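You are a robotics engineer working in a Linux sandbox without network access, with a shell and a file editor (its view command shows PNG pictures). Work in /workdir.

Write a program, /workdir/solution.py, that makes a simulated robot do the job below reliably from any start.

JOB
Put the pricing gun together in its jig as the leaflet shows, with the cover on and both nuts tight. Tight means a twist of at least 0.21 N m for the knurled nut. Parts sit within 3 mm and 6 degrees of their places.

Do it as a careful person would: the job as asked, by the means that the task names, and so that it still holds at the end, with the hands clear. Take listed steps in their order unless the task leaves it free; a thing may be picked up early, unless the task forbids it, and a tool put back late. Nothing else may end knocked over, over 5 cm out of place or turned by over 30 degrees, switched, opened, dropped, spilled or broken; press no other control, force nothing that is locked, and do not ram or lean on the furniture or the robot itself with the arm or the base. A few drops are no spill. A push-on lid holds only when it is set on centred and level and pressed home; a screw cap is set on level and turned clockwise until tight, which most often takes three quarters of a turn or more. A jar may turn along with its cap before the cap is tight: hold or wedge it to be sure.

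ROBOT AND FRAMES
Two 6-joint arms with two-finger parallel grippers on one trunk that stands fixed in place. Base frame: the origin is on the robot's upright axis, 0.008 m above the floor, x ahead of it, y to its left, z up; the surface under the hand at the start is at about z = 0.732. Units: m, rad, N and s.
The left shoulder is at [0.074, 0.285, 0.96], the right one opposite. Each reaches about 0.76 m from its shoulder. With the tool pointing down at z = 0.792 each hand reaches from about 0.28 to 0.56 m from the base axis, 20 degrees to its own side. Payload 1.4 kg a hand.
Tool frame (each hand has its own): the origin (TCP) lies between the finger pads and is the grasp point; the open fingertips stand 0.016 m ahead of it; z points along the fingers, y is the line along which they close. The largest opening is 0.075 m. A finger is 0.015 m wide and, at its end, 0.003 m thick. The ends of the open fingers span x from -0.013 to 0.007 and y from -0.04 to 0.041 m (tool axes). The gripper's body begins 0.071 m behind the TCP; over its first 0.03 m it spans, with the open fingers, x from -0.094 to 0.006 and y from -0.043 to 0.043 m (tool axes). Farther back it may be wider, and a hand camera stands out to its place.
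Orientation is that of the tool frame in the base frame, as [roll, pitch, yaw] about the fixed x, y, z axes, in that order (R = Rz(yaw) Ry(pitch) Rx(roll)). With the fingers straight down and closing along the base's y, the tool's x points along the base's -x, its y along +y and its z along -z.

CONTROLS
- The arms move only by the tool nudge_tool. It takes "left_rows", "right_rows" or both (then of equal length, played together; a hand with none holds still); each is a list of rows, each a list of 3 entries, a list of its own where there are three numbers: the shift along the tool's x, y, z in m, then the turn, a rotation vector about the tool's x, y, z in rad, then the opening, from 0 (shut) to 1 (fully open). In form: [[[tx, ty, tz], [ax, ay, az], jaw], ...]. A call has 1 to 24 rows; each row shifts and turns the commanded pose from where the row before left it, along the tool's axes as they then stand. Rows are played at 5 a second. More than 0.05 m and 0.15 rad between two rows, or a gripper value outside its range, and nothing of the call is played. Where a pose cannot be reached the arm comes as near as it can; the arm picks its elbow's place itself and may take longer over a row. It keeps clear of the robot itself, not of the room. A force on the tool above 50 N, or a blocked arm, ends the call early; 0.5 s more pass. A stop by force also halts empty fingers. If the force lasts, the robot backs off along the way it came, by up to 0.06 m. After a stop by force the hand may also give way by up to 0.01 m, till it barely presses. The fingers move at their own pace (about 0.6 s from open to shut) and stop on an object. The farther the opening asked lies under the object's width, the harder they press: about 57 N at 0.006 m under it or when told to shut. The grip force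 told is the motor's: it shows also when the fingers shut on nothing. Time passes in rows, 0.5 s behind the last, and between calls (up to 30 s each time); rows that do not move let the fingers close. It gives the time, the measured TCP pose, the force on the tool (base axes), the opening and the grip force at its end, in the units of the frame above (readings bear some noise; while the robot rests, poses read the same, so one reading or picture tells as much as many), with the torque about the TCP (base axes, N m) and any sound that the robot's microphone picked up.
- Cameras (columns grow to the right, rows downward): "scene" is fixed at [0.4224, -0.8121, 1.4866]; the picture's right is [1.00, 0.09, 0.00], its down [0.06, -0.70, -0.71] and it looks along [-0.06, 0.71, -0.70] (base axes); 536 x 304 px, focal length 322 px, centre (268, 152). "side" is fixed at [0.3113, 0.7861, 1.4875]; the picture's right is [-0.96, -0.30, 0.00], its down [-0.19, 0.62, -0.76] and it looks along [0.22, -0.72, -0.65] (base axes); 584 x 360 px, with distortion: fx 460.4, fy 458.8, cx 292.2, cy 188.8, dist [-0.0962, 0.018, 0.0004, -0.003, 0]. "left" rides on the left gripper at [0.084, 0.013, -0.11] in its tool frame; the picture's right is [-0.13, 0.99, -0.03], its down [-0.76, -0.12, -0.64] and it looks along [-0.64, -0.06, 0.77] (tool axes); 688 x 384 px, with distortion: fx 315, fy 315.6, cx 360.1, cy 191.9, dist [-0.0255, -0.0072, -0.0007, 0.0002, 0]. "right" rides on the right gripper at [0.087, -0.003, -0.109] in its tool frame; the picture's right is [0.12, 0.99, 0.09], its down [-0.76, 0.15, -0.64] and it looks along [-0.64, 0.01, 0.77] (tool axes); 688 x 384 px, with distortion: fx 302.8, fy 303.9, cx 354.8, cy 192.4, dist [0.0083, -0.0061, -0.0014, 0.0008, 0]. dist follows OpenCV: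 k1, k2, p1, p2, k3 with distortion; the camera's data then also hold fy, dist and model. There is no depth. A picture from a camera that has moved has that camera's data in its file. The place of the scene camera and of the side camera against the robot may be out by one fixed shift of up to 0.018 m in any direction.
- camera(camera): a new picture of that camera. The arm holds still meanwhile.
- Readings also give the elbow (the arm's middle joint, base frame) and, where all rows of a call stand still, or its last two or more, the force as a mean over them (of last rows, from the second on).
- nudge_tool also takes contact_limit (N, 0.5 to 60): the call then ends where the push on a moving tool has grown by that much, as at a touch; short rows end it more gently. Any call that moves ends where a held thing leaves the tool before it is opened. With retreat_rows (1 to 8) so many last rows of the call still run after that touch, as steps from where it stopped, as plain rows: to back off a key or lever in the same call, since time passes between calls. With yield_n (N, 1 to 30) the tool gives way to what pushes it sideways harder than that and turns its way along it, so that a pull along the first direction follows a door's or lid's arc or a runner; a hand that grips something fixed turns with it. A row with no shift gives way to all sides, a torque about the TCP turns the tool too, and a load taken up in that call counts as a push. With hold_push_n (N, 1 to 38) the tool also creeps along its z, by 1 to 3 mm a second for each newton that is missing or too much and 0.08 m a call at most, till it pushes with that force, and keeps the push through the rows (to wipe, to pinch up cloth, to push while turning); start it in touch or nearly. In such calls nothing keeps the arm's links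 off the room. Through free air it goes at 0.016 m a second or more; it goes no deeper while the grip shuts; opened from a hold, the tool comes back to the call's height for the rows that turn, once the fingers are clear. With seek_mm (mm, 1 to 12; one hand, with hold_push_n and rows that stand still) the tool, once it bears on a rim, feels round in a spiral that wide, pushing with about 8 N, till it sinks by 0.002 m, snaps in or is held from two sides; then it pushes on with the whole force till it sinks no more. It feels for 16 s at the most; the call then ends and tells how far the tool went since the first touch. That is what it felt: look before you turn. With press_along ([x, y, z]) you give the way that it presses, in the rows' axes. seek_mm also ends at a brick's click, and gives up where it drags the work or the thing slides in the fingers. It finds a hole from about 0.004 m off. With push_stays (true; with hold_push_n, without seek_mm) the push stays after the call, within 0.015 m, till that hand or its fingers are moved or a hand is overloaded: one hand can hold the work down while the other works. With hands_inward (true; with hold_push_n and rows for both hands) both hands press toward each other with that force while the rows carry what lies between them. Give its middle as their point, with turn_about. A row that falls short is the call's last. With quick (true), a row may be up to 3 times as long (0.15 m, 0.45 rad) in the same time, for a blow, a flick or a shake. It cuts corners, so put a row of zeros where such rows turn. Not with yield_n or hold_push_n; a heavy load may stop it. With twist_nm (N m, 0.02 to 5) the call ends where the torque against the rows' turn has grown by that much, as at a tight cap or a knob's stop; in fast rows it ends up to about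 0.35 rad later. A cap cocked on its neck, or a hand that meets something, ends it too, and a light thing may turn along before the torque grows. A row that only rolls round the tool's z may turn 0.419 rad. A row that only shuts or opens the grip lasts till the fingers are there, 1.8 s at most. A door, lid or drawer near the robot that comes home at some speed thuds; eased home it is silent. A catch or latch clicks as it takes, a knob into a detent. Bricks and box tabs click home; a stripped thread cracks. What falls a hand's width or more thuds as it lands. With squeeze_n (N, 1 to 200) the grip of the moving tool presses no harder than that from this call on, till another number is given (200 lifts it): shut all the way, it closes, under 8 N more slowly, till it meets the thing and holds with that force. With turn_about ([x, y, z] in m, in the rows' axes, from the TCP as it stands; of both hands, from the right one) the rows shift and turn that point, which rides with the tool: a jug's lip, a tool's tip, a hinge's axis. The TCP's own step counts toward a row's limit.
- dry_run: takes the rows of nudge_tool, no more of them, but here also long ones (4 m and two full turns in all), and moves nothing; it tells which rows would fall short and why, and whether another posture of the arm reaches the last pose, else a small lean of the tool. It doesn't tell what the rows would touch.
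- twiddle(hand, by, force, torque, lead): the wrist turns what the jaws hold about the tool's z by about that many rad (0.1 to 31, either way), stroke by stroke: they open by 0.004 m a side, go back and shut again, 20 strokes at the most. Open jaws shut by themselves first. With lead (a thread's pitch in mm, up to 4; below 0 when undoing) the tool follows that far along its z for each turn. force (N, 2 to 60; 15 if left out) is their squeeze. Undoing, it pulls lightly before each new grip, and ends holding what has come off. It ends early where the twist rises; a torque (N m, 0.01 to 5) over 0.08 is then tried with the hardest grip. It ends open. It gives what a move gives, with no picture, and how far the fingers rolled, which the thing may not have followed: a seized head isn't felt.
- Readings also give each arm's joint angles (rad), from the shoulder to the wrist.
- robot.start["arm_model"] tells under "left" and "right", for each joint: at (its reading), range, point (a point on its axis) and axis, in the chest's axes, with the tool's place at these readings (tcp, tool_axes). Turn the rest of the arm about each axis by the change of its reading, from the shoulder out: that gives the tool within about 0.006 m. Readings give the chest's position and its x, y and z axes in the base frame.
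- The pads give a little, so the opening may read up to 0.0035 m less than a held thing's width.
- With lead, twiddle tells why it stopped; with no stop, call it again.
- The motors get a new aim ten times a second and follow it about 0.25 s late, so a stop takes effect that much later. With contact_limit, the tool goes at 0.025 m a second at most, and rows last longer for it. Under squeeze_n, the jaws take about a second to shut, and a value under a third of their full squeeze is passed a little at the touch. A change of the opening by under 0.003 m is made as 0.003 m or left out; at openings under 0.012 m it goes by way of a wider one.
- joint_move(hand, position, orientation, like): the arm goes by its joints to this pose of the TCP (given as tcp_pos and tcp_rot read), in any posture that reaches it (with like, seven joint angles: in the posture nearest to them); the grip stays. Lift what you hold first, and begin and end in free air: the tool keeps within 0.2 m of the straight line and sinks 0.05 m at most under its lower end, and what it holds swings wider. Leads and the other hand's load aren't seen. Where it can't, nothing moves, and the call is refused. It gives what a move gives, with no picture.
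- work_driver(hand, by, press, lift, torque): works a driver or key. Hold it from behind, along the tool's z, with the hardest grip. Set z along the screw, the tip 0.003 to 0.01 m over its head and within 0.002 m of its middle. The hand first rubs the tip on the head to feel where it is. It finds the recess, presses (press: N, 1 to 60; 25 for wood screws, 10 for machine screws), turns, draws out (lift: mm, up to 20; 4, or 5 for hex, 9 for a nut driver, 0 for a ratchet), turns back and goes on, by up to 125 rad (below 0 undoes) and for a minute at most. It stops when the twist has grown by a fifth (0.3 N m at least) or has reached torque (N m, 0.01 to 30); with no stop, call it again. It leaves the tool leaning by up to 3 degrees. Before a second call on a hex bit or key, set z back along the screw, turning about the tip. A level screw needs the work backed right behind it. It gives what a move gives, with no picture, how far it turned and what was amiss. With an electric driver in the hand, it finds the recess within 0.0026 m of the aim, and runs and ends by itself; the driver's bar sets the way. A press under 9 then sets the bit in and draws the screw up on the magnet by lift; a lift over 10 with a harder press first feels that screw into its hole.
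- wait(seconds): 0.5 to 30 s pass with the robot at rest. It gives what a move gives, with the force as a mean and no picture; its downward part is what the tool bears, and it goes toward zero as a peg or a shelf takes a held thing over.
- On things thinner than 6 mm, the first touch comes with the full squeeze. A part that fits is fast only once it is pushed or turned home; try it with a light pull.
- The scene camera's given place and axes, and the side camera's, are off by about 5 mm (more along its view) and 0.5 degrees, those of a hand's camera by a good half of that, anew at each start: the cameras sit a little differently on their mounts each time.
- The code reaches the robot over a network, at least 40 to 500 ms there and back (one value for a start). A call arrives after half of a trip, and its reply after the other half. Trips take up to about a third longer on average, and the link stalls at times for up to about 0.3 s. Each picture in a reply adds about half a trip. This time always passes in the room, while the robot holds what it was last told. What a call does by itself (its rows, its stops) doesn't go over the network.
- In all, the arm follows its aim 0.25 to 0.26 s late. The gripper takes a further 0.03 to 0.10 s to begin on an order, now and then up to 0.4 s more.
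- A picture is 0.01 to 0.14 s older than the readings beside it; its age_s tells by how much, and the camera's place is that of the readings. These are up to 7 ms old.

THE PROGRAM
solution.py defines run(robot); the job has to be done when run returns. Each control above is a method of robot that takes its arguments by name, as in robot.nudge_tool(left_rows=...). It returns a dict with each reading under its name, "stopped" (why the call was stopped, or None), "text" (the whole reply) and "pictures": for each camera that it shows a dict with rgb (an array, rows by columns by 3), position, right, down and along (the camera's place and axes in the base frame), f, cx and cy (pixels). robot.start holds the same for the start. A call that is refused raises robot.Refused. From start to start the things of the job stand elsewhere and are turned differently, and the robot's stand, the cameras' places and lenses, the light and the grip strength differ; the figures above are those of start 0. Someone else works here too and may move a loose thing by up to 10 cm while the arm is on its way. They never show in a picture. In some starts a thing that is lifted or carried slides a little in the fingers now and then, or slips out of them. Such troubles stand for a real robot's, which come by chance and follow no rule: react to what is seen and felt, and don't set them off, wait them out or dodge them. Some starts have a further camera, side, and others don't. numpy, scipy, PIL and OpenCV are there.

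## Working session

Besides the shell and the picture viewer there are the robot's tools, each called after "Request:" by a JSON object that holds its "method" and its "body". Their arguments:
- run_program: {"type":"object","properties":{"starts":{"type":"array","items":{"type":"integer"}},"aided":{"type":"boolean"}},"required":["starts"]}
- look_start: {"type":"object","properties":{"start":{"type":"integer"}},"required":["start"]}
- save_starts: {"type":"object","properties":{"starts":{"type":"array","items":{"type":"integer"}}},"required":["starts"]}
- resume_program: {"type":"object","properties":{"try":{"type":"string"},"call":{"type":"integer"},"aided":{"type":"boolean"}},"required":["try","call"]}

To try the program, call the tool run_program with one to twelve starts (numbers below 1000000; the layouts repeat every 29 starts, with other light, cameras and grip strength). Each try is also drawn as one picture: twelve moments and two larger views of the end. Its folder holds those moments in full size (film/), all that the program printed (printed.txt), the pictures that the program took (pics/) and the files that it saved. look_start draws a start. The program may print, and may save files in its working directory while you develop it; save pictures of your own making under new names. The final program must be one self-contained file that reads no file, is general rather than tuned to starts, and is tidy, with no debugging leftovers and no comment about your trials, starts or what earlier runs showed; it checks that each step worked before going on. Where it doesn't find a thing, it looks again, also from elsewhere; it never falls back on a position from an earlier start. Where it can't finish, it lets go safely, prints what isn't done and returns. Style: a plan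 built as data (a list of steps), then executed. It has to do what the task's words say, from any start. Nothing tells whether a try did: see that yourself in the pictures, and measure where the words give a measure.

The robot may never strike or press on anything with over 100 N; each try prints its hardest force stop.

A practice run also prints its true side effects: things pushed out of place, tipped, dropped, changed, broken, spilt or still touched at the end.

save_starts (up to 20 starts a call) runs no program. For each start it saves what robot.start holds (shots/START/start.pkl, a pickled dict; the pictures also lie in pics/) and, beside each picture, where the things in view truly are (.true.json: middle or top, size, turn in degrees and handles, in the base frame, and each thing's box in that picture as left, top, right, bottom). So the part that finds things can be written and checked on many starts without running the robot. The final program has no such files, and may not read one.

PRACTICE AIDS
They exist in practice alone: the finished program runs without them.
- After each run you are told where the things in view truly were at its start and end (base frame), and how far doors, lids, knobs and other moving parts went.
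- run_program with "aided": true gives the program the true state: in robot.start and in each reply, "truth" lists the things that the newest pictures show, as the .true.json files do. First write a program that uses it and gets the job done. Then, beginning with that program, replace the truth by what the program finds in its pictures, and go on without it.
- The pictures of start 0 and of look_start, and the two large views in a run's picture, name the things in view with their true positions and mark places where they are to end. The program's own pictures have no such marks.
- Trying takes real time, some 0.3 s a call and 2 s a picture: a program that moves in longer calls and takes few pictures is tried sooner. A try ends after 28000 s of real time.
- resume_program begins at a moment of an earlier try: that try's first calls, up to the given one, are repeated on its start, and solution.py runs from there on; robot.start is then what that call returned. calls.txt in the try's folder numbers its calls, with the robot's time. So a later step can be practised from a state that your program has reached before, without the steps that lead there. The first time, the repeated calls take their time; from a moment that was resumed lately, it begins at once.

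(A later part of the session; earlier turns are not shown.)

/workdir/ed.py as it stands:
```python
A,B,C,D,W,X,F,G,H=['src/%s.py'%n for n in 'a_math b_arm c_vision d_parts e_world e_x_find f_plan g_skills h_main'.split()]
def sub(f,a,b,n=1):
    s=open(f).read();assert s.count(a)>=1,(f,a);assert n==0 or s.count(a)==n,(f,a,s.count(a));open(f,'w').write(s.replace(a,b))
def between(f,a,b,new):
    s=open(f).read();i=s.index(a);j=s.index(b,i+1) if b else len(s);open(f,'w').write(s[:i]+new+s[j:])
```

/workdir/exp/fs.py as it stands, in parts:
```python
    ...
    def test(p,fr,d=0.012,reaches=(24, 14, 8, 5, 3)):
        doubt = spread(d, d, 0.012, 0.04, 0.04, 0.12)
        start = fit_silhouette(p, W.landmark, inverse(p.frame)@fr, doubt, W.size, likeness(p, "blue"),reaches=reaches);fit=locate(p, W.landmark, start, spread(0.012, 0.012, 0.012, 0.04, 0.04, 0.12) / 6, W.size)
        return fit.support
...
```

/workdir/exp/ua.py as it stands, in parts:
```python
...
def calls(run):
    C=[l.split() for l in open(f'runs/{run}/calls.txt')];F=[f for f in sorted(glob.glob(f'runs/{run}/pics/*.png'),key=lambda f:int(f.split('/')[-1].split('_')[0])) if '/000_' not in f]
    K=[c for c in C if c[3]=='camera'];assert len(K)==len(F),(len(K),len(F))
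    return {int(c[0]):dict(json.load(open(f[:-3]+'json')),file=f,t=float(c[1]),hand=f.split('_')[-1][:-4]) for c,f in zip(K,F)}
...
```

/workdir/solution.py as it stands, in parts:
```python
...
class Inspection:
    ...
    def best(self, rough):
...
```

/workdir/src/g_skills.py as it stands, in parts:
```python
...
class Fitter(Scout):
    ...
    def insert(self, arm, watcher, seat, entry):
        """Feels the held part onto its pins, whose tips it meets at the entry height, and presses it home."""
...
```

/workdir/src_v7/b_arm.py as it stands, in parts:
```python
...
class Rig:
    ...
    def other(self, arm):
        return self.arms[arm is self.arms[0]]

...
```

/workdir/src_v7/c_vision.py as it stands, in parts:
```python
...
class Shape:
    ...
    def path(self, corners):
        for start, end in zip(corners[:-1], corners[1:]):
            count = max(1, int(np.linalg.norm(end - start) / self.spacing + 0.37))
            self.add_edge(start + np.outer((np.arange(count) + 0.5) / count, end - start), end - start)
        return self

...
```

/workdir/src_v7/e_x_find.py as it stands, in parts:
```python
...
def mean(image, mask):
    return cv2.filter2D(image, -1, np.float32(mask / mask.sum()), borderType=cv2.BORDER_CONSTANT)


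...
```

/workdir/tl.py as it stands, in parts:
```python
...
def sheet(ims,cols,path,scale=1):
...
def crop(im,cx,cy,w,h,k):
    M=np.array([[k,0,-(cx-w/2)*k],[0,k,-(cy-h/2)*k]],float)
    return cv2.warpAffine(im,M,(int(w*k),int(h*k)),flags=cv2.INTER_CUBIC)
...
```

Request:
{"method": "run_program", "body": {"starts": [1081,1082,1083,1084,1085,1086,1087,1088,1089,1090,1091,1092]}}

```text
start 1081: the program ran to its end; ended at 510 s after 330 calls; force stops 0; side effects: none; picture: runs/037_start1081/film.png
truly, at the start (base frame, m): price label roll middle [0.428, -0.183, 0.769], turned -11.0 degrees; guide roller middle [0.463, -0.279, 0.769], turned 106.0 degrees; feed wheel middle [0.526, -0.312, 0.769], turned -15.0 degrees; ink roller middle [0.616, -0.26, 0.76], turned 106.0 degrees; print head middle [0.607, 0.185, 0.769], turned 168.0 degrees; trigger lever middle [0.506, 0.27, 0.769], turned 57.0 degrees; pricing gun cover middle [0.356, 0.175, 0.768], turned -100.0 degrees; knurled nut middle [0.589, -0.168, 0.765], turned 63.0 degrees; knurled nut middle [0.589, -0.3, 0.765], turned 56.0 degrees; pricing gun parts board middle [0.443, 0.017, 0.758], turned -92.0 degrees; pricing gun shell middle [0.507, 0.013, 0.778], turned -92.0 degrees
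truly, at the end (base frame, m): price label roll middle [0.543, 0.03, 0.773], turned 8.0 degrees; guide roller middle [0.545, 0.081, 0.773], turned 162.0 degrees; feed wheel middle [0.471, 0.082, 0.773], turned 13.0 degrees; print head middle [0.512, 0.108, 0.773], turned -93.0 degrees; trigger lever middle [0.481, -0.018, 0.773], turned -93.0 degrees; pricing gun cover middle [0.507, 0.014, 0.78], turned -93.0 degrees; knurled nut middle [0.529, -0.088, 0.796], turned -96.0 degrees; knurled nut middle [0.512, 0.068, 0.796], turned -54.0 degrees; pricing gun parts board middle [0.443, 0.017, 0.758], turned -92.0 degrees; pricing gun shell middle [0.507, 0.013, 0.778], turned -93.0 degrees
find the jig and the parts
lay the nuts ready
fit the print head
  the print head lies otherwise than it seemed
fit the ink roller
fit the feed wheel
fit the label roll
fit the guide roller
fit the trigger
put the cover on
screw on the nut at the head
  the nut takes a twist of 0.43 N m
screw on the nut at the handle
  the nut takes a twist of 0.46 N m
set the trigger straight
take the hands clear
The pricing gun is together, with both nuts tight.

start 1082: the program ran to its end; ended at 502 s after 328 calls; force stops 0; side effects: none; picture: runs/037_start1082/film.png
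truly, at the start (base frame, m): price label roll middle [0.52, -0.197, 0.759], turned -31.0 degrees; guide roller middle [0.334, -0.225, 0.759], turned 1.0 degrees; feed wheel middle [0.44, -0.215, 0.759], turned 50.0 degrees; ink roller middle [0.522, -0.112, 0.759], turned 27.0 degrees; print head middle [0.473, 0.368, 0.759], turned 166.0 degrees; trigger lever middle [0.394, 0.311, 0.759], turned -44.0 degrees; pricing gun cover middle [0.298, 0.189, 0.757], turned -93.0 degrees; knurled nut middle [0.28, -0.224, 0.755], turned 142.0 degrees; knurled nut middle [0.414, -0.149, 0.755], turned 97.0 degrees; pricing gun shell middle [0.44, 0.066, 0.767], turned -89.0 degrees; pricing gun parts board middle [0.381, 0.066, 0.748], turned -89.0 degrees; pen pot middle [0.692, 0.077, 0.789], turned 64.0 degrees; spray bottle middle [0.366, 0.565, 0.875], turned 58.0 degrees
truly, at the end (base frame, m): price label roll middle [0.474, 0.083, 0.762], turned -11.0 degrees; guide roller middle [0.473, 0.13, 0.762], turned 14.0 degrees; feed wheel middle [0.405, 0.127, 0.762], turned 111.0 degrees; ink roller middle [0.401, 0.166, 0.762], turned 68.0 degrees; print head middle [0.442, 0.153, 0.762], turned -89.0 degrees; trigger lever middle [0.419, 0.035, 0.762], turned -89.0 degrees; pricing gun cover middle [0.441, 0.065, 0.768], turned -90.0 degrees; knurled nut middle [0.467, -0.028, 0.783], turned 85.0 degrees; knurled nut middle [0.443, 0.117, 0.783], turned 121.0 degrees; spray bottle middle [0.366, 0.565, 0.875], turned 58.0 degrees; pricing gun parts board middle [0.381, 0.066, 0.748], turned -89.0 degrees; pricing gun shell middle [0.441, 0.065, 0.767], turned -89.0 degrees
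find the jig and the parts
lay the nuts ready
fit the print head
fit the ink roller
fit the feed wheel
fit the label roll
  the label roll is not where it was
fit the guide roller
fit the trigger
put the cover on
  the cover slipped out of the fingers
screw on the nut at the head
  the nut takes a twist of 0.43 N m
screw on the nut at the handle
  the nut takes a twist of 0.41 N m
set the trigger straight
take the hands clear
The pricing gun is together, with both nuts tight.

start 1083: the program ran to its end; ended at 492 s after 300 calls; force stops 0; side effects: none; picture: runs/037_start1083/film.png
truly, at the start (base frame, m): price label roll middle [0.535, -0.299, 0.76], turned -60.0 degrees; guide roller middle [0.457, -0.241, 0.76], turned -95.0 degrees; feed wheel middle [0.323, -0.236, 0.76], turned -62.0 degrees; ink roller middle [0.47, -0.352, 0.76], turned -128.0 degrees; print head middle [0.428, 0.175, 0.76], turned 15.0 degrees; trigger lever middle [0.524, 0.225, 0.76], turned 170.0 degrees; pricing gun cover middle [0.321, 0.1, 0.758], turned -104.0 degrees; knurled nut middle [0.334, -0.403, 0.748], turned 171.0 degrees; knurled nut middle [0.554, -0.209, 0.756], turned -59.0 degrees; pricing gun parts board middle [0.405, -0.047, 0.75], turned -88.0 degrees; pricing gun shell middle [0.465, -0.046, 0.768], turned -88.0 degrees; pen pot middle [0.392, 0.403, 0.79], turned 179.0 degrees
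truly, at the end (base frame, m): price label roll middle [0.498, -0.026, 0.764], turned -50.0 degrees; guide roller middle [0.497, 0.021, 0.764], turned -65.0 degrees; feed wheel middle [0.427, 0.017, 0.764], turned -42.0 degrees; ink roller middle [0.422, 0.056, 0.764], turned -77.0 degrees; print head middle [0.464, 0.044, 0.764], turned -88.0 degrees; trigger lever middle [0.445, -0.077, 0.764], turned -87.0 degrees; pricing gun cover middle [0.466, -0.045, 0.77], turned -88.0 degrees; knurled nut middle [0.494, -0.139, 0.785], turned -172.0 degrees; knurled nut middle [0.467, 0.006, 0.785], turned -107.0 degrees; pen pot middle [0.392, 0.403, 0.79], turned 179.0 degrees; pricing gun parts board middle [0.405, -0.047, 0.75], turned -88.0 degrees; pricing gun shell middle [0.465, -0.046, 0.768], turned -88.0 degrees
find the jig and the parts
lay the nuts ready
fit the print head
fit the ink roller
fit the feed wheel
fit the label roll
fit the guide roller
fit the trigger
put the cover on
screw on the nut at the head
  the nut takes a twist of 0.44 N m
screw on the nut at the handle
  the nut takes a twist of 0.47 N m
set the trigger straight
take the hands clear
The pricing gun is together, with both nuts tight.

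start 1084: the program ran to its end; ended at 595 s after 357 calls; force stops 0; side effects: none; picture: runs/037_start1084/film.png
truly, at the start (base frame, m): price label roll middle [0.452, -0.133, 0.763], turned 28.0 degrees; guide roller middle [0.421, -0.167, 0.763], turned 133.0 degrees; feed wheel middle [0.383, -0.234, 0.763], turned -104.0 degrees; ink roller middle [0.573, -0.261, 0.754], turned 170.0 degrees; print head middle [0.609, 0.175, 0.763], turned -76.0 degrees; trigger lever middle [0.481, 0.351, 0.763], turned -55.0 degrees; pricing gun cover middle [0.382, 0.244, 0.761], turned -99.0 degrees; knurled nut middle [0.649, -0.114, 0.75], turned 134.0 degrees; knurled nut middle [0.525, -0.072, 0.759], turned 18.0 degrees; pricing gun parts board middle [0.455, 0.097, 0.752], turned -91.0 degrees; pricing gun shell middle [0.519, 0.095, 0.772], turned -91.0 degrees; pen pot middle [0.552, 0.645, 0.792], turned -112.0 degrees
truly, at the end (base frame, m): price label roll middle [0.554, 0.114, 0.767], turned 88.0 degrees; guide roller middle [0.555, 0.163, 0.767], turned 178.0 degrees; feed wheel middle [0.482, 0.164, 0.767], turned 8.0 degrees; print head middle [0.522, 0.19, 0.767], turned -92.0 degrees; trigger lever middle [0.494, 0.064, 0.767], turned -92.0 degrees; pricing gun cover middle [0.518, 0.095, 0.773], turned -92.0 degrees; knurled nut middle [0.542, -0.005, 0.79], turned -2.0 degrees; knurled nut middle [0.523, 0.15, 0.79], turned -61.0 degrees; pricing gun parts board middle [0.455, 0.098, 0.752], turned -91.0 degrees; pricing gun shell middle [0.518, 0.095, 0.772], turned -92.0 degrees; pen pot middle [0.552, 0.645, 0.792], turned -112.0 degrees
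find the jig and the parts
lay the nuts ready
fit the print head
fit the ink roller
fit the feed wheel
  the feed wheel is not where it was
fit the label roll
fit the guide roller
fit the trigger
put the cover on
screw on the nut at the head
  the nut takes a twist of 0.49 N m
screw on the nut at the handle
  the nut takes a twist of 0.51 N m
set the trigger straight
take the hands clear
The pricing gun is together, with both nuts tight.

start 1085: the program ran to its end; ended at 646 s after 371 calls; force stops 0; side effects: none; picture: runs/037_start1085/film.png
truly, at the start (base frame, m): price label roll middle [0.418, -0.372, 0.758], turned -86.0 degrees; guide roller middle [0.609, -0.13, 0.758], turned -175.0 degrees; feed wheel middle [0.392, -0.122, 0.766], turned -175.0 degrees; ink roller middle [0.631, -0.196, 0.758], turned 53.0 degrees; print head middle [0.588, 0.234, 0.766], turned -17.0 degrees; trigger lever middle [0.502, 0.248, 0.766], turned 138.0 degrees; pricing gun cover middle [0.372, 0.173, 0.765], turned -100.0 degrees; knurled nut middle [0.603, -0.322, 0.754], turned 111.0 degrees; knurled nut middle [0.525, -0.185, 0.763], turned -29.0 degrees; pricing gun parts board middle [0.449, 0.033, 0.756], turned -94.0 degrees; pricing gun shell middle [0.51, 0.026, 0.775], turned -94.0 degrees
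truly, at the end (base frame, m): price label roll middle [0.545, 0.043, 0.77], turned -42.0 degrees; feed wheel middle [0.478, 0.095, 0.77], turned -134.0 degrees; trigger lever middle [0.484, -0.002, 0.77], turned -95.0 degrees; pricing gun cover middle [0.509, 0.027, 0.776], turned -95.0 degrees; knurled nut middle [0.517, 0.08, 0.792], turned -155.0 degrees; knurled nut middle [0.527, -0.072, 0.792], turned 2.0 degrees; spray bottle middle [0.398, 0.556, 0.882], turned 144.0 degrees; pricing gun parts board middle [0.448, 0.033, 0.756], turned -94.0 degrees; pricing gun shell middle [0.51, 0.027, 0.775], turned -95.0 degrees
find the jig and the parts
lay the nuts ready
fit the print head
fit the ink roller
fit the feed wheel
fit the label roll
fit the guide roller
fit the trigger
put the cover on
screw on the nut at the head
  the nut takes a twist of 0.48 N m
screw on the nut at the handle
  the nut takes a twist of 0.42 N m
set the trigger straight
take the hands clear
The pricing gun is together, with both nuts tight.

start 1086: the program ran to its end; ended at 496 s after 335 calls; force stops 0; side effects: none; picture: runs/037_start1086/film.png
truly, at the start (base frame, m): price label roll middle [0.405, -0.156, 0.761], turned -59.0 degrees; guide roller middle [0.523, -0.195, 0.761], turned -8.0 degrees; feed wheel middle [0.602, -0.119, 0.753], turned -71.0 degrees; ink roller middle [0.385, -0.241, 0.761], turned 68.0 degrees; print head middle [0.474, 0.2, 0.761], turned -1.0 degrees; trigger lever middle [0.474, 0.301, 0.761], turned -8.0 degrees; pricing gun cover middle [0.279, 0.084, 0.76], turned -82.0 degrees; knurled nut middle [0.593, -0.293, 0.749], turned -20.0 degrees; knurled nut middle [0.593, -0.178, 0.749], turned -52.0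 degrees; pricing gun parts board middle [0.405, -0.003, 0.751], turned -87.0 degrees; pricing gun shell middle [0.466, -0.001, 0.77], turned -87.0 degrees
truly, at the end (base frame, m): price label roll middle [0.5, 0.019, 0.765], turned -46.0 degrees; guide roller middle [0.498, 0.067, 0.765], turned 24.0 degrees; feed wheel middle [0.427, 0.063, 0.765], turned -47.0 degrees; ink roller middle [0.421, 0.103, 0.765], turned 111.0 degrees; print head middle [0.465, 0.091, 0.765], turned -87.0 degrees; trigger lever middle [0.445, -0.032, 0.765], turned -88.0 degrees; pricing gun cover middle [0.468, 0.0, 0.771], turned -88.0 degrees; knurled nut middle [0.497, -0.096, 0.787], turned -50.0 degrees; knurled nut middle [0.468, 0.053, 0.787], turned -74.0 degrees; pricing gun shell middle [0.467, 0.0, 0.77], turned -88.0 degrees; pricing gun parts board middle [0.405, -0.002, 0.751], turned -87.0 degrees; pricing gun leaflet middle [0.724, 0.329, 0.874], turned -92.0 degrees
find the jig and the parts
lay the nuts ready
fit the print head
fit the ink roller
fit the feed wheel
fit the label roll
fit the guide roller
fit the trigger
put the cover on
screw on the nut at the head
  the nut takes a twist of 0.46 N m
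screw on the nut at the handle
  the nut takes a twist of 0.40 N m
set the trigger straight
take the hands clear
The pricing gun is together, with both nuts tight.

start 1087: the program ran to its end; ended at 665 s after 401 calls; force stops 0; side effects: none; picture: runs/037_start1087/film.png
truly, at the start (base frame, m): price label roll middle [0.53, -0.396, 0.76], turned 23.0 degrees; guide roller middle [0.351, -0.308, 0.769], turned -176.0 degrees; feed wheel middle [0.568, -0.215, 0.766], turned -54.0 degrees; ink roller middle [0.347, -0.166, 0.769], turned 170.0 degrees; print head middle [0.572, 0.178, 0.769], turned -165.0 degrees; trigger lever middle [0.459, 0.217, 0.769], turned -82.0 degrees; pricing gun cover middle [0.358, 0.226, 0.768], turned 91.0 degrees; knurled nut middle [0.465, -0.336, 0.765], turned 142.0 degrees; knurled nut middle [0.398, -0.411, 0.757], turned 111.0 degrees; pricing gun parts board middle [0.423, -0.015, 0.758], turned -97.0 degrees; pricing gun shell middle [0.484, -0.024, 0.778], turned -97.0 degrees; pen pot middle [0.615, -0.595, 0.799], turned 42.0 degrees
truly, at the end (base frame, m): price label roll middle [0.52, -0.009, 0.773], turned 106.0 degrees; guide roller middle [0.526, 0.039, 0.773], turned -80.0 degrees; feed wheel middle [0.455, 0.046, 0.773], turned 45.0 degrees; ink roller middle [0.456, 0.087, 0.773], turned 163.0 degrees; print head middle [0.497, 0.068, 0.773], turned -97.0 degrees; trigger lever middle [0.457, -0.051, 0.773], turned -97.0 degrees; pricing gun cover middle [0.484, -0.022, 0.779], turned -97.0 degrees; knurled nut middle [0.498, -0.123, 0.795], turned -5.0 degrees; knurled nut middle [0.493, 0.029, 0.795], turned 70.0 degrees; spray bottle middle [0.421, 0.504,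 0.885], turned 102.0 degrees; pricing gun parts board middle [0.423, -0.015, 0.758], turned -97.0 degrees; pricing gun shell middle [0.484, -0.023, 0.778], turned -97.0 degrees
find the jig and the parts
lay the nuts ready
fit the print head
fit the ink roller
fit the feed wheel
fit the label roll
fit the guide roller
fit the trigger
put the cover on
screw on the nut at the head
  the nut takes a twist of 0.44 N m
screw on the nut at the handle
  the nut takes a twist of 0.45 N m
set the trigger straight
take the hands clear
The pricing gun is together, with both nuts tight.

start 1088: the program ran to its end; ended at 613 s after 369 calls; force stops 0; side effects: none; picture: runs/037_start1088/film.png
truly, at the start (base frame, m): price label roll middle [0.394, -0.254, 0.761], turned 146.0 degrees; guide roller middle [0.638, -0.294, 0.752], turned 152.0 degrees; feed wheel middle [0.602, -0.344, 0.752], turned -79.0 degrees; ink roller middle [0.555, -0.335, 0.752], turned -52.0 degrees; print head middle [0.569, 0.204, 0.761], turned 31.0 degrees; trigger lever middle [0.47, 0.265, 0.761], turned 120.0 degrees; pricing gun cover middle [0.339, 0.283, 0.759], turned -90.0 degrees; knurled nut middle [0.636, -0.219, 0.748], turned 67.0 degrees; knurled nut middle [0.437, -0.187, 0.757], turned -86.0 degrees; pricing gun parts board middle [0.455, 0.018, 0.75], turned -88.0 degrees; pricing gun shell middle [0.517, 0.019, 0.769], turned -88.0 degrees
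truly, at the end (base frame, m): price label roll middle [0.551, 0.038, 0.765], turned -124.0 degrees; feed wheel middle [0.479, 0.083, 0.765], turned -48.0 degrees; print head middle [0.517, 0.11, 0.765], turned -89.0 degrees; trigger lever middle [0.495, -0.013, 0.765], turned -89.0 degrees; pricing gun cover middle [0.518, 0.019, 0.771], turned -89.0 degrees; knurled nut middle [0.519, 0.072, 0.787], turned -30.0 degrees; knurled nut middle [0.546, -0.078, 0.787], turned 109.0 degrees; pen pot middle [0.516, 0.487, 0.79], turned 58.0 degrees; pricing gun parts board middle [0.455, 0.018, 0.75], turned -88.0 degrees; pricing gun shell middle [0.517, 0.018, 0.769], turned -89.0 degrees
find the jig and the parts
lay the nuts ready
fit the print head
fit the ink roller
fit the feed wheel
fit the label roll
fit the guide roller
fit the trigger
put the cover on
screw on the nut at the head
  the nut takes a twist of 0.49 N m
screw on the nut at the handle
  the nut takes a twist of 0.44 N m
set the trigger straight
take the hands clear
The pricing gun is together, with both nuts tight.

start 1089: the program ran to its end; ended at 572 s after 351 calls; force stops 0; side effects: none; picture: runs/037_start1089/film.png
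truly, at the start (base frame, m): price label roll middle [0.456, -0.222, 0.752], turned -153.0 degrees; guide roller middle [0.351, -0.35, 0.743], turned 103.0 degrees; feed wheel middle [0.274, -0.263, 0.752], turned 165.0 degrees; ink roller middle [0.292, -0.197, 0.752], turned -167.0 degrees; print head middle [0.542, 0.18, 0.748], turned -156.0 degrees; trigger lever middle [0.391, 0.298, 0.752], turned 98.0 degrees; pricing gun cover middle [0.293, 0.192, 0.75], turned -96.0 degrees; knurled nut middle [0.526, -0.126, 0.74], turned 170.0 degrees; knurled nut middle [0.406, -0.306, 0.741], turned -22.0 degrees; pricing gun parts board middle [0.356, 0.044, 0.741], turned -96.0 degrees; pricing gun shell middle [0.416, 0.036, 0.76], turned -96.0 degrees; yellow t-shirt middle [0.629, -0.33, 0.77], its own corners (two of the hem, then the upper outer ends) [[0.547, -0.311, 0.735], [0.639, -0.303, 0.735], [0.635, -0.432, 0.734], [0.58, -0.25, 0.734]], the middle of its top edge [0.709, -0.408, 0.74], 17% lying open; spray bottle middle [0.71, -0.079, 0.868], turned 23.0 degrees
truly, at the end (base frame, m): price label roll middle [0.451, 0.05, 0.756], turned -146.0 degrees; guide roller middle [0.457, 0.097, 0.756], turned -172.0 degrees; feed wheel middle [0.387, 0.104, 0.756], turned -71.0 degrees; print head middle [0.428, 0.125, 0.756], turned -97.0 degrees; trigger lever middle [0.39, 0.008, 0.756], turned -97.0 degrees; pricing gun cover middle [0.415, 0.035, 0.762], turned -97.0 degrees; knurled nut middle [0.425, 0.088, 0.777], turned -93.0 degrees; knurled nut middle [0.43, -0.062, 0.777], turned 90.0 degrees; pen pot middle [0.312, 0.585, 0.782], turned -74.0 degrees; pricing gun parts board middle [0.356, 0.044, 0.741], turned -96.0 degrees; pricing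 gun shell middle [0.416, 0.036, 0.76], turned -97.0 degrees; yellow t-shirt middle [0.629, -0.33, 0.77], its own corners (two of the hem, then the upper outer ends) [[0.547, -0.311, 0.735], [0.639, -0.303, 0.735], [0.635, -0.432, 0.734], [0.58, -0.25, 0.734]], the middle of its top edge [0.709, -0.408, 0.74], 17% lying open
find the jig and the parts
lay the nuts ready
fit the print head
fit the ink roller
fit the feed wheel
fit the label roll
fit the guide roller
fit the trigger
put the cover on
screw on the nut at the head
  the nut takes a twist of 0.48 N m
screw on the nut at the handle
  the nut takes a twist of 0.47 N m
set the trigger straight
take the hands clear
The pricing gun is together, with both nuts tight.

start 1090: the program ran to its end; ended at 547 s after 352 calls; force stops 0; side effects: none; picture: runs/037_start1090/film.png
truly, at the start (base frame, m): price label roll middle [0.432, -0.17, 0.755], turned -68.0 degrees; guide roller middle [0.506, -0.154, 0.755], turned 43.0 degrees; feed wheel middle [0.39, -0.265, 0.755], turned 26.0 degrees; ink roller middle [0.368, -0.319, 0.746], turned -97.0 degrees; print head middle [0.53, 0.365, 0.755], turned 140.0 degrees; trigger lever middle [0.503, 0.231, 0.755], turned 124.0 degrees; pricing gun cover middle [0.322, 0.223, 0.753], turned -136.0 degrees; knurled nut middle [0.283, -0.286, 0.742], turned 67.0 degrees; knurled nut middle [0.289, -0.013, 0.751], turned -22.0 degrees; pricing gun parts board middle [0.386, 0.066, 0.744], turned -97.0 degrees; pricing gun shell middle [0.449, 0.057, 0.764], turned -97.0 degrees; pen pot middle [0.277, -0.467, 0.784], turned 163.0 degrees
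truly, at the end (base frame, m): price label roll middle [0.487, 0.071, 0.759], turned -25.0 degrees; guide roller middle [0.493, 0.121, 0.759], turned 69.0 degrees; feed wheel middle [0.42, 0.129, 0.759], turned 29.0 degrees; ink roller middle [0.421, 0.171, 0.759], turned -5.0 degrees; print head middle [0.463, 0.151, 0.759], turned -99.0 degrees; trigger lever middle [0.421, 0.029, 0.759], turned -97.0 degrees; pricing gun cover middle [0.449, 0.057, 0.765], turned -97.0 degrees; knurled nut middle [0.459, 0.112, 0.782], turned 81.0 degrees; knurled nut middle [0.463, -0.045, 0.782], turned -14.0 degrees; pen pot middle [0.277, -0.467, 0.784], turned 163.0 degrees; pricing gun parts board middle [0.386, 0.066, 0.744], turned -97.0 degrees; pricing gun shell middle [0.449, 0.057, 0.764], turned -97.0 degrees; yellow t-shirt middle [0.656, -0.311, 0.772], its own corners (two of the hem, then the upper outer ends) [[0.574, -0.291, 0.737], [0.666, -0.284, 0.737], [0.66, -0.413, 0.736], [0.607, -0.23, 0.736]], the middle of its top edge [0.735, -0.39, 0.742], 17% lying open
find the jig and the parts
lay the nuts ready
fit the print head
fit the ink roller
fit the feed wheel
fit the label roll
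fit the guide roller
  the guide roller is not where it was
fit the trigger
put the cover on
screw on the nut at the head
  the nut takes a twist of 0.42 N m
screw on the nut at the handle
  the nut lies otherwise than it seemed
  the nut takes a twist of 0.44 N m
set the trigger straight
take the hands clear
The pricing gun is together, with both nuts tight.

start 1091: the program ran to its end; ended at 535 s after 329 calls; force stops 0; side effects: none; picture: runs/037_start1091/film.png
truly, at the start (base frame, m): price label roll middle [0.553, -0.393, 0.754], turned -2.0 degrees; guide roller middle [0.644, -0.234, 0.754], turned -52.0 degrees; feed wheel middle [0.418, -0.385, 0.754], turned -107.0 degrees; ink roller middle [0.405, -0.124, 0.762], turned -80.0 degrees; print head middle [0.555, 0.243, 0.762], turned 97.0 degrees; trigger lever middle [0.503, 0.198, 0.762], turned 85.0 degrees; pricing gun cover middle [0.389, 0.088, 0.761], turned -104.0 degrees; knurled nut middle [0.404, -0.324, 0.759], turned -116.0 degrees; knurled nut middle [0.487, -0.433, 0.75], turned -154.0 degrees; pricing gun parts board middle [0.463, -0.028, 0.752], turned -95.0 degrees; pen pot middle [0.459, -0.578, 0.793], turned -107.0 degrees; pricing gun shell middle [0.522, -0.035, 0.771], turned -95.0 degrees
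truly, at the end (base frame, m): price label roll middle [0.557, -0.021, 0.766], turned 72.0 degrees; guide roller middle [0.562, 0.025, 0.766], turned -29.0 degrees; feed wheel middle [0.493, 0.031, 0.766], turned -113.0 degrees; ink roller middle [0.494, 0.07, 0.766], turned -55.0 degrees; print head middle [0.533, 0.053, 0.766], turned -95.0 degrees; trigger lever middle [0.499, -0.063, 0.766], turned -94.0 degrees; pricing gun cover middle [0.524, -0.035, 0.772], turned -96.0 degrees; knurled nut middle [0.531, 0.016, 0.787], turned 62.0 degrees; knurled nut middle [0.538, -0.13, 0.787], turned -8.0 degrees; pen pot middle [0.459, -0.578, 0.793], turned -107.0 degrees; pricing gun parts board middle [0.464, -0.028, 0.752], turned -95.0 degrees
find the jig and the parts
lay the nuts ready
fit the print head
fit the ink roller
fit the feed wheel
fit the label roll
fit the guide roller
fit the trigger
put the cover on
screw on the nut at the head
  the nut takes a twist of 0.45 N m
screw on the nut at the handle
  the nut takes a twist of 0.49 N m
set the trigger straight
take the hands clear
The pricing gun is together, with both nuts tight.

start 1092: the program ran to its end; ended at 496 s after 348 calls; force stops 0; side effects: none; picture: runs/037_start1092/film.png
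truly, at the start (base frame, m): price label roll middle [0.597, -0.137, 0.751], turned -43.0 degrees; guide roller middle [0.508, -0.133, 0.751], turned 92.0 degrees; feed wheel middle [0.449, -0.133, 0.751], turned 164.0 degrees; ink roller middle [0.343, -0.041, 0.751], turned -120.0 degrees; print head middle [0.568, 0.306, 0.751], turned 168.0 degrees; trigger lever middle [0.622, 0.384, 0.751], turned 25.0 degrees; pricing gun cover middle [0.366, 0.339, 0.75], turned -155.0 degrees; knurled nut middle [0.429, -0.086, 0.747], turned 79.0 degrees; knurled nut middle [0.411, -0.022, 0.747], turned -34.0 degrees; pricing gun parts board middle [0.464, 0.086, 0.741], turned -94.0 degrees; pricing gun shell middle [0.525, 0.081, 0.76], turned -94.0 degrees; pen pot middle [0.513, -0.407, 0.781], turned -175.0 degrees
truly, at the end (base frame, m): price label roll middle [0.561, 0.096, 0.755], turned -19.0 degrees; guide roller middle [0.565, 0.144, 0.755], turned 88.0 degrees; feed wheel middle [0.494, 0.147, 0.755], turned -143.0 degrees; print head middle [0.534, 0.171, 0.755], turned -94.0 degrees; trigger lever middle [0.501, 0.051, 0.755], turned -94.0 degrees; pricing gun cover middle [0.527, 0.08, 0.761], turned -94.0 degrees; knurled nut middle [0.533, 0.133, 0.777], turned -59.0 degrees; knurled nut middle [0.544, -0.017, 0.777], turned 127.0 degrees; pen pot middle [0.513, -0.407, 0.781], turned -175.0 degrees; pricing gun parts board middle [0.465, 0.086, 0.741], turned -94.0 degrees; pricing gun shell middle [0.526, 0.08, 0.76], turned -94.0 degrees
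find the jig and the parts
lay the nuts ready
fit the print head
fit the ink roller
fit the feed wheel
fit the label roll
fit the guide roller
fit the trigger
put the cover on
screw on the nut at the head
  the nut takes a twist of 0.42 N m
screw on the nut at the handle
  the nut takes a twist of 0.44 N m
set the trigger straight
take the hands clear
The pricing gun is together, with both nuts tight.
```

```bash
cd /workdir && export OMP_NUM_THREADS=1; cat > exp/e37.py <<'EOF'
import numpy as np
S=dict(head=(-91.9,1.1),ink=(-105.4,-41.3),feed=(-64.9,-37.5),roll=(-18.7,33.7),guide=(-66.8,33.8),trig=(31.0,-23.4),cover=(0,0),n1=(-53.4,3.0),n2=(96.9,26.0))
Z=dict(cover=10.7+9.15,n1=29+6.7,n2=29+6.7)
E={
1081:dict(shell=(507,13,778,-93),roll=(543,30,773),guide=(545,81,773),feed=(471,82,773),head=(512,108,773,-93),trig=(481,-18,773,-93),cover=(507,14,780,-93),n2=(529,-88,796),n1=(512,68,796)),
1082:dict(shell=(441,65,767,-89),roll=(474,83,762),guide=(473,130,762),feed=(405,127,762),ink=(401,166,762),head=(442,153,762,-89),trig=(419,35,762,-89),cover=(441,65,768,-90),n2=(467,-28,783),n1=(443,117,783)),
1083:dict(shell=(465,-46,768,-88),roll=(498,-26,764),guide=(497,21,764),feed=(427,17,764),ink=(422,56,764),head=(464,44,764,-88),trig=(445,-77,764,-87),cover=(466,-45,770,-88),n2=(494,-139,785),n1=(467,6,785)),
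1084:dict(shell=(518,95,772,-92),roll=(554,114,767),guide=(555,163,767),feed=(482,164,767),head=(522,190,767,-92),trig=(494,64,767,-92),cover=(518,95,773,-92),n2=(542,-5,790),n1=(523,150,790)),
1085:dict(shell=(510,27,775,-95),roll=(545,43,770),feed=(478,95,770),trig=(484,-2,770,-95),cover=(509,27,776,-95),n1=(517,80,792),n2=(527,-72,792)),
1086:dict(shell=(467,0,770,-88),roll=(500,19,765),guide=(498,67,765),feed=(427,63,765),ink=(421,103,765),head=(465,91,765,-87),trig=(445,-32,765,-88),cover=(468,0,771,-88),n2=(497,-96,787),n1=(468,53,787)),
1087:dict(shell=(484,-23,778,-97),roll=(520,-9,773),guide=(526,39,773),feed=(455,46,773),ink=(456,87,773),head=(497,68,773,-97),trig=(457,-51,773,-97),cover=(484,-22,779,-97),n2=(498,-123,795),n1=(493,29,795)),
1088:dict(shell=(517,18,769,-89),roll=(551,38,765),feed=(479,83,765),head=(517,110,765,-89),trig=(495,-13,765,-89),cover=(518,19,771,-89),n1=(519,72,787),n2=(546,-78,787)),
1089:dict(shell=(416,36,760,-97),roll=(451,50,756),guide=(457,97,756),feed=(387,104,756),head=(428,125,756,-97),trig=(390,8,756,-97),cover=(415,35,762,-97),n1=(425,88,777),n2=(430,-62,777)),
1090:dict(shell=(449,57,764,-97),roll=(487,71,759),guide=(493,121,759),feed=(420,129,759),ink=(421,171,759),head=(463,151,759,-99),trig=(421,29,759,-97),cover=(449,57,765,-97),n1=(459,112,782),n2=(463,-45,782)),
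1091:dict(shell=(523,-35,771,-95),roll=(557,-21,766),guide=(562,25,766),feed=(493,31,766),ink=(494,70,766),head=(533,53,766,-95),trig=(499,-63,766,-94),cover=(524,-35,772,-96),n1=(531,16,787),n2=(538,-130,787)),
1092:dict(shell=(526,80,760,-94),roll=(561,96,755),guide=(565,144,755),feed=(494,147,755),head=(534,171,755,-94),trig=(501,51,755,-94),cover=(527,80,761,-94),n1=(533,133,777),n2=(544,-17,777))}
for s,e in E.items():
    sh=e.pop('shell');best=None
    for dy in np.linspace(-.5,.5,11):   # yaw is given in whole degrees
        a=np.radians(sh[3]+dy);R=np.array([[np.cos(a),np.sin(a)],[-np.sin(a),np.cos(a)]])
        P={k:R@(np.array(v[:2])-sh[:2]) for k,v in e.items()}
        sc=sum(P[k]@S[k] for k in P)/sum(np.dot(S[k],S[k]) for k in P)
        err={k:np.linalg.norm(np.r_[P[k]-sc*np.array(S[k]),e[k][2]-sh[2]-sc*(Z.get(k,3.4+10.6)-19.25)]) for k in P}
        c=sum(x*x for x in err.values())
        if best is None or c<best[0]: best=c,sc,err
    _,sc,err=best;k=max(err,key=err.get)
    print(s,'scale %.3f worst %s %.1f mm'%(sc,k,err[k]),'yaw',max(abs(v[3]-sh[3]) for v in e.values() if len(v)>3),'not listed:',[k for k in S if k not in e])
EOF
python exp/e37.py; ls runs/037_start1085/film; md5sum solution.py final_v3.py runs/037_start1085/solution.py
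```

```text
1081 scale 1.035 worst cover 1.7 mm yaw 0 not listed: ['ink']
1082 scale 0.962 worst head 0.8 mm yaw 1 not listed: []
1083 scale 0.978 worst trig 2.3 mm yaw 1 not listed: []
1084 scale 1.032 worst n2 1.3 mm yaw 0 not listed: ['ink']
1085 scale 1.001 worst cover 1.1 mm yaw 0 not listed: ['head', 'ink', 'guide']
1086 scale 0.995 worst cover 1.1 mm yaw 1 not listed: []
1087 scale 1.001 worst n1 1.1 mm yaw 0 not listed: []
1088 scale 1.002 worst cover 2.0 mm yaw 0 not listed: ['ink', 'guide']
1089 scale 0.983 worst cover 2.0 mm yaw 0 not listed: ['ink']
1090 scale 1.034 worst n2 1.4 mm yaw 2 not listed: []
1091 scale 0.961 worst trig 1.3 mm yaw 1 not listed: []
1092 scale 0.992 worst n2 1.1 mm yaw 0 not listed: ['ink']
00_0s.png
01_26s.png
02_71s.png
03_98s.png
04_124s.png
05_159s.png
06_212s.png
07_271s.png
08_339s.png
09_423s.png
10_550s.png
11_646s.png
be64234b01e2719d938f73fdaadec865  solution.py
be64234b01e2719d938f73fdaadec865  final_v3.py
be64234b01e2719d938f73fdaadec865  runs/037_start1085/solution.py
```

View /workdir/runs/037_start1085/film.png

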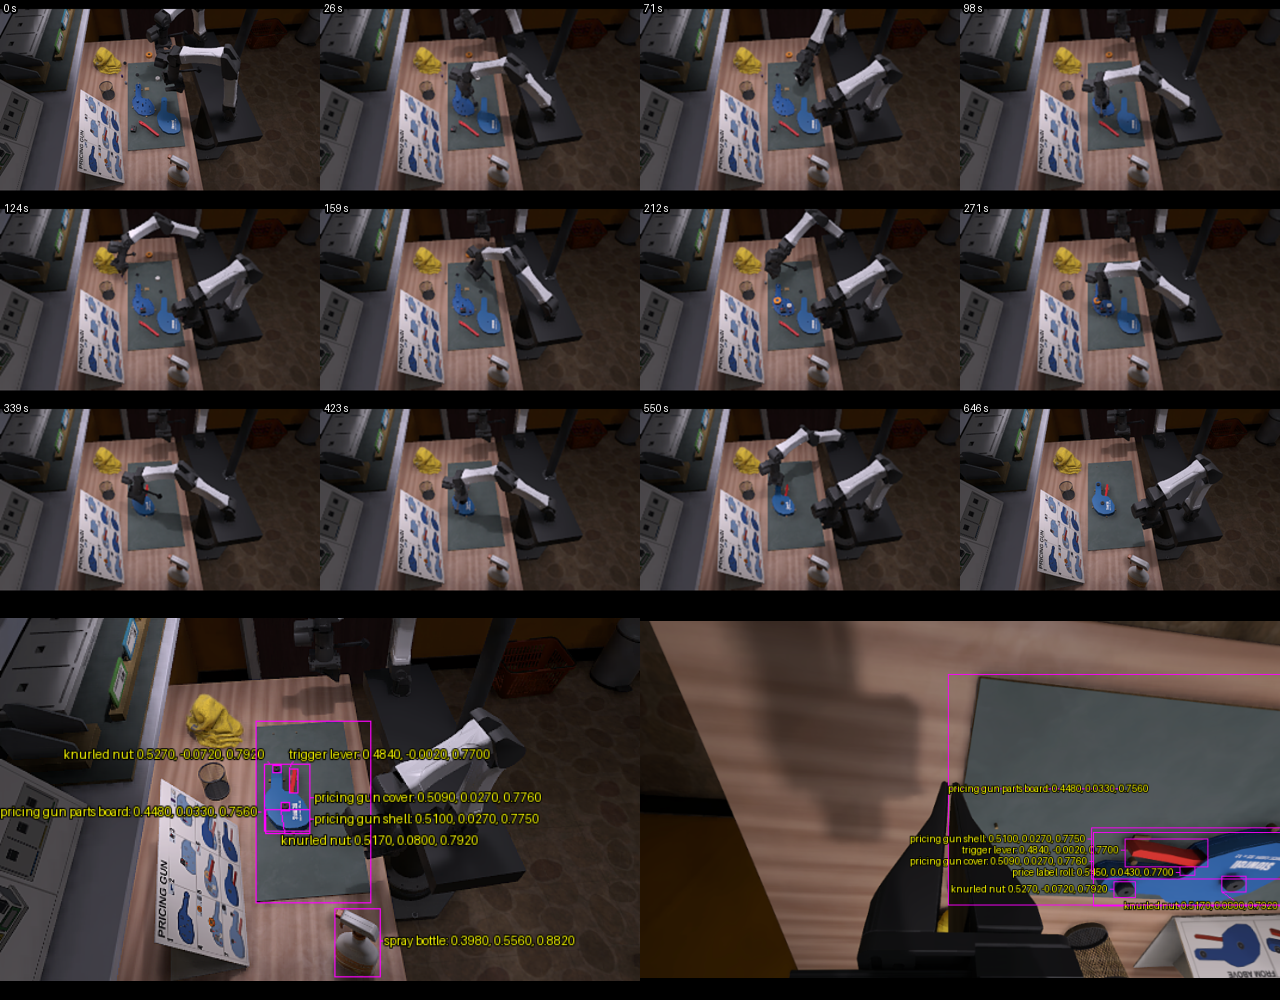

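```bash
cd /workdir && export OMP_NUM_THREADS=1; cat > exp/h37.py <<'EOF'
import sys;sys.path.insert(0,'/workdir')
from exp.ua import *
SH={1081:(507,13,778,-93),1084:(518,95,772,-92),1085:(510,27,775,-95),1088:(517,18,769,-89),1089:(416,36,760,-97),1092:(526,80,760,-94)}
ims=[]
for s,sh in SH.items():
    P=calls(f'037_start{s}');a=np.radians(sh[3]);R=np.array([[np.cos(a),-np.sin(a)],[np.sin(a),np.cos(a)]])
    def px(p,xy):
        d=np.r_[R@xy+sh[:2],sh[2]+5]/1e3-p['position'];z=d@p['along']
        return np.array([p['cx']+p['f']*(d@p['right'])/z,p['cy']+p['f']*(d@p['down'])/z]),z
    good=[]
    for k,p in P.items():
        pts=[px(p,np.array(q)) for q in ((-105,-41),(-67,34),(-92,1),(-65,-37),(-19,50),(-25,-17))]
        if not all(z>.05 and 15<u[0]<673 and 15<u[1]<369 for u,z in pts): continue
        im=cv2.imread(p['file']).astype(float)
        def has(i,test,r=14):
            u=pts[i][0].astype(int);w=im[u[1]-r:u[1]+r,u[0]-r:u[0]+r];return test(*np.moveaxis(w,2,0)).mean()
        if has(5,lambda b,g,r:(r>1.6*g)&(r>60))>.2 and has(0,lambda b,g,r:(r>1.05*g)&(b>1.15*g))>.04 and has(4,lambda b,g,r:r>1.5*b)>.1: good.append(k)
    k=good[-1];p=P[k];u,z=px(p,np.array([-65.,0]));print(s,good)
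    w=int(p['f']*.2/z);c=crop((255*(cv2.imread(p['file'])/255)**.8).astype(np.uint8),int(u[0]),int(u[1]),w,w,1)
    ims.append(lab(cv2.resize(c,(420,420),interpolation=cv2.INTER_CUBIC),f'{s} call {k}'))
sheet(ims,3,'v/hidden37.png')
EOF
python exp/h37.py
```

```text
1081 [187]
1084 [191]
1085 [172, 178]Traceback (most recent call last):
  File "/workdir/exp/h37.py", line 18, in <module>
    k=good[-1];p=P[k];u,z=px(p,np.array([-65.,0]));print(s,good)
      ~~~~^^^^
IndexError: list index out of range
```

View /workdir/v/hidden37.png

```text
The path /workdir/v/hidden37.png does not exist. Please provide a valid path.
```

```bash
cd /workdir && export OMP_NUM_THREADS=1; python - <<'EOF'
from ed import sub
f='exp/h37.py'
sub(f,"    k=good[-1]","        elif has(0,lambda b,g,r:(r>1.05*g)&(b>1.15*g))>.02 and has(4,lambda b,g,r:r>1.5*b)>.1 and has(1,lambda b,g,r:(r>110)&(g>110))>.1: other.append(k)\n    good=good or other\n    k=good[-1]")
sub(f,"good=[]","good=[];other=[]")
EOF
python exp/h37.py
```

```text
1081 [187]
1084 [191]
1085 [172, 178]
1088 [74, 76, 78, 127]Traceback (most recent call last):
  File "/workdir/exp/h37.py", line 20, in <module>
    k=good[-1];p=P[k];u,z=px(p,np.array([-65.,0]));print(s,good)
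      ~~~~^^^^
IndexError: list index out of range
```

View /workdir/v/hidden37.png

```text
The path /workdir/v/hidden37.png does not exist. Please provide a valid path.
```

```bash
cd /workdir && export OMP_NUM_THREADS=1; cat > exp/h37.py <<'EOF'
import sys;sys.path.insert(0,'/workdir')
from exp.ua import *
SH={1081:(507,13,778,-93),1084:(518,95,772,-92),1085:(510,27,775,-95),1088:(517,18,769,-89),1089:(416,36,760,-97),1092:(526,80,760,-94)}
ims=[]
for s,sh in SH.items():
    P=calls(f'037_start{s}');a=np.radians(sh[3]);R=np.array([[np.cos(a),-np.sin(a)],[np.sin(a),np.cos(a)]])
    def px(p,xy):
        d=np.r_[R@xy+sh[:2],sh[2]+5]/1e3-p['position'];z=d@p['along']
        return np.array([p['cx']+p['f']*(d@p['right'])/z,p['cy']+p['f']*(d@p['down'])/z]),z
    K=[k for k in P if k+1 not in P]
    cover=next(a_ for a_,b,c in zip(K,K[1:],K[2:]) if np.allclose(P[a_]['position'],P[c]['position'],atol=6e-4) and P[a_]['position'][2]>sh[2]/1e3+.16)
    good=[k for k in K if k<cover-4 and all(z>.05 and 15<u[0]<673 and 15<u[1]<369 for u,z in [px(P[k],np.array(q)) for q in ((-105,-41),(-67,34),(-92,1),(-25,-17))])]
    print(s,cover,good[-8:])
    for k in (good[-1],min(good[-6:-1],key=lambda k:abs(px(P[k],np.array([-80.,0]))[0][0]-344))):
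        p=P[k];u,z=px(p,np.array([-70.,0]));w=int(p['f']*.19/z)
        c=cv2.getRectSubPix((255*(cv2.imread(p['file'])/255)**.8).astype(np.uint8),(w,w),tuple(map(float,u)))
        ims.append(lab(cv2.resize(c,(340,340),interpolation=cv2.INTER_CUBIC),f'{s} call {k}'))
sheet(ims,4,'v/hidden37.png')
EOF
python exp/h37.py
```

```text
1081 196 [129, 131, 133, 135, 144, 146, 187, 189]
1084 200 [124, 126, 128, 130, 132, 174, 191, 193]
1085 191 [163, 165, 168, 170, 172, 174, 176, 178]
1088 194 [129, 152, 154, 159, 161, 163, 185, 187]
1089 176 [126, 129, 140, 142, 144, 146, 167, 169]
1092 173 [81, 93, 95, 129, 131, 161, 163, 168]
```

View /workdir/v/hidden37.png

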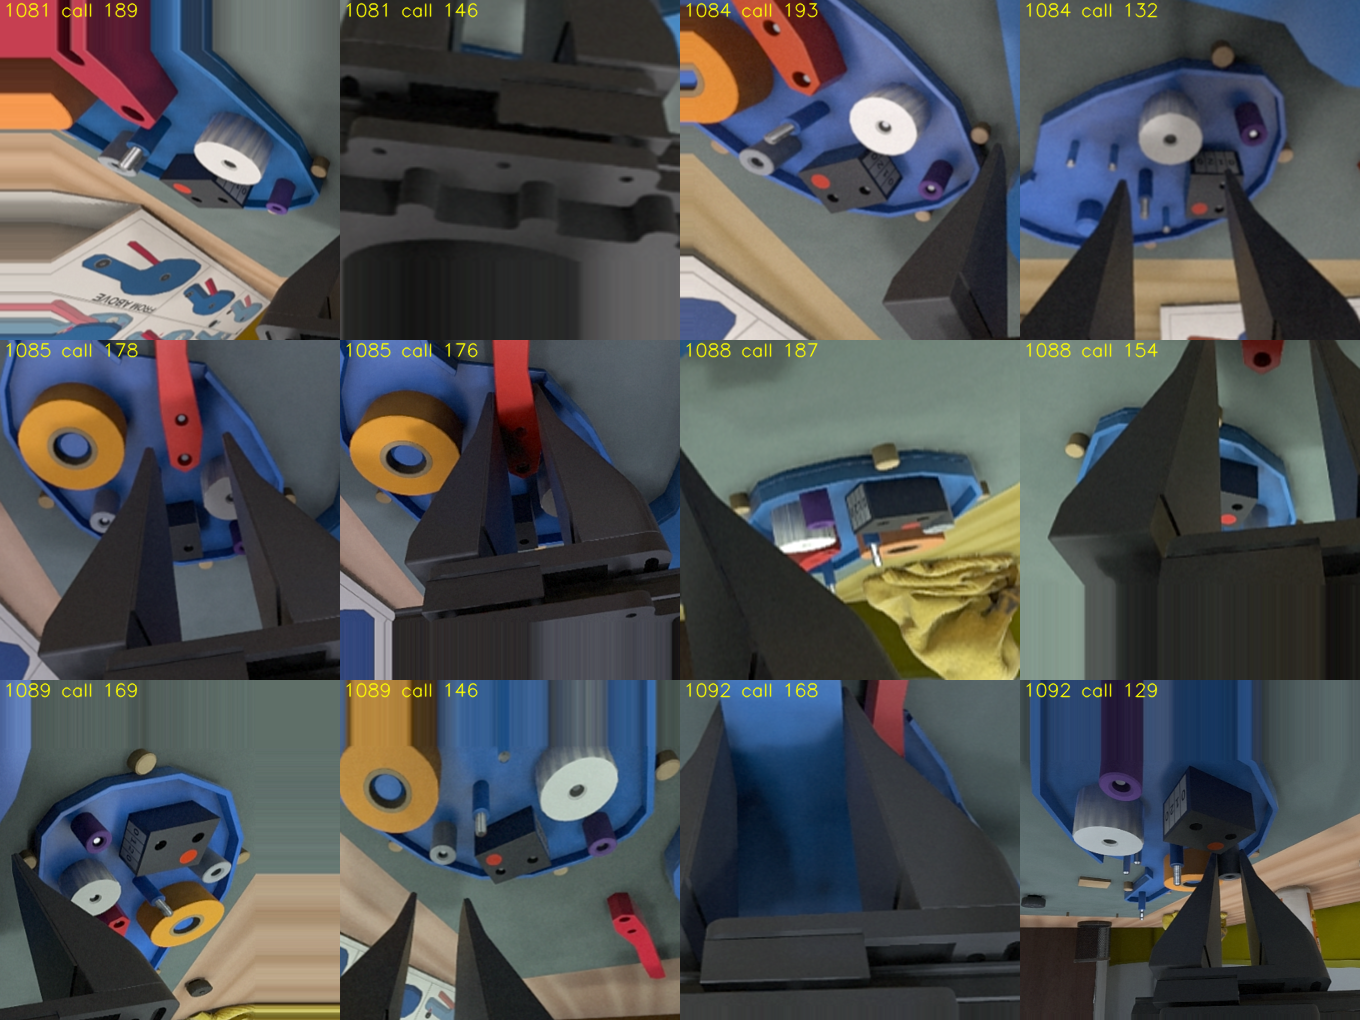

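```bash
cd /workdir && export OMP_NUM_THREADS=1; cat > exp/h37b.py <<'EOF'
import sys;sys.path.insert(0,'/workdir')
from exp.ua import *
SH={1085:(510,27,775,-95,187),1088:(517,18,769,-89,190),1092:(526,80,760,-94,166)}
ims=[]
for s,sh in SH.items():
    P=calls(f'037_start{s}');a=np.radians(sh[3]);R=np.array([[np.cos(a),-np.sin(a)],[np.sin(a),np.cos(a)]])
    def px(p,xy):
        d=np.r_[R@xy+sh[:2],sh[2]+5]/1e3-p['position'];z=d@p['along']
        return np.array([p['cx']+p['f']*(d@p['right'])/z,p['cy']+p['f']*(d@p['down'])/z]),z,-d[2]/np.linalg.norm(d)
    ks=[k for k in P if k<sh[4] and k+1 not in P for u,z,st in [px(P[k],np.array([-85.,-10]))] if z>.05 and st>.75 and 60<u[0]<628 and 30<u[1]<270 and P[k]['position'][2]>sh[2]/1e3+.15]
    print(s,ks)
    for k in ks[-8:]:
        p=P[k];u,z,_=px(p,np.array([-80.,-3]));w=int(p['f']*.15/z)
        c=cv2.getRectSubPix((255*(cv2.imread(p['file'])/255)**.8).astype(np.uint8),(w,w),tuple(map(float,u)))
        ims.append(lab(cv2.resize(c,(240,240),interpolation=cv2.INTER_CUBIC),f'{s} {k}'))
sheet(ims,6,'v/hidden37b.png')
EOF
python exp/h37b.py
```

```text
1085 []
1088 [16, 18, 52]
1092 [15, 17, 39, 47, 56, 64]
```

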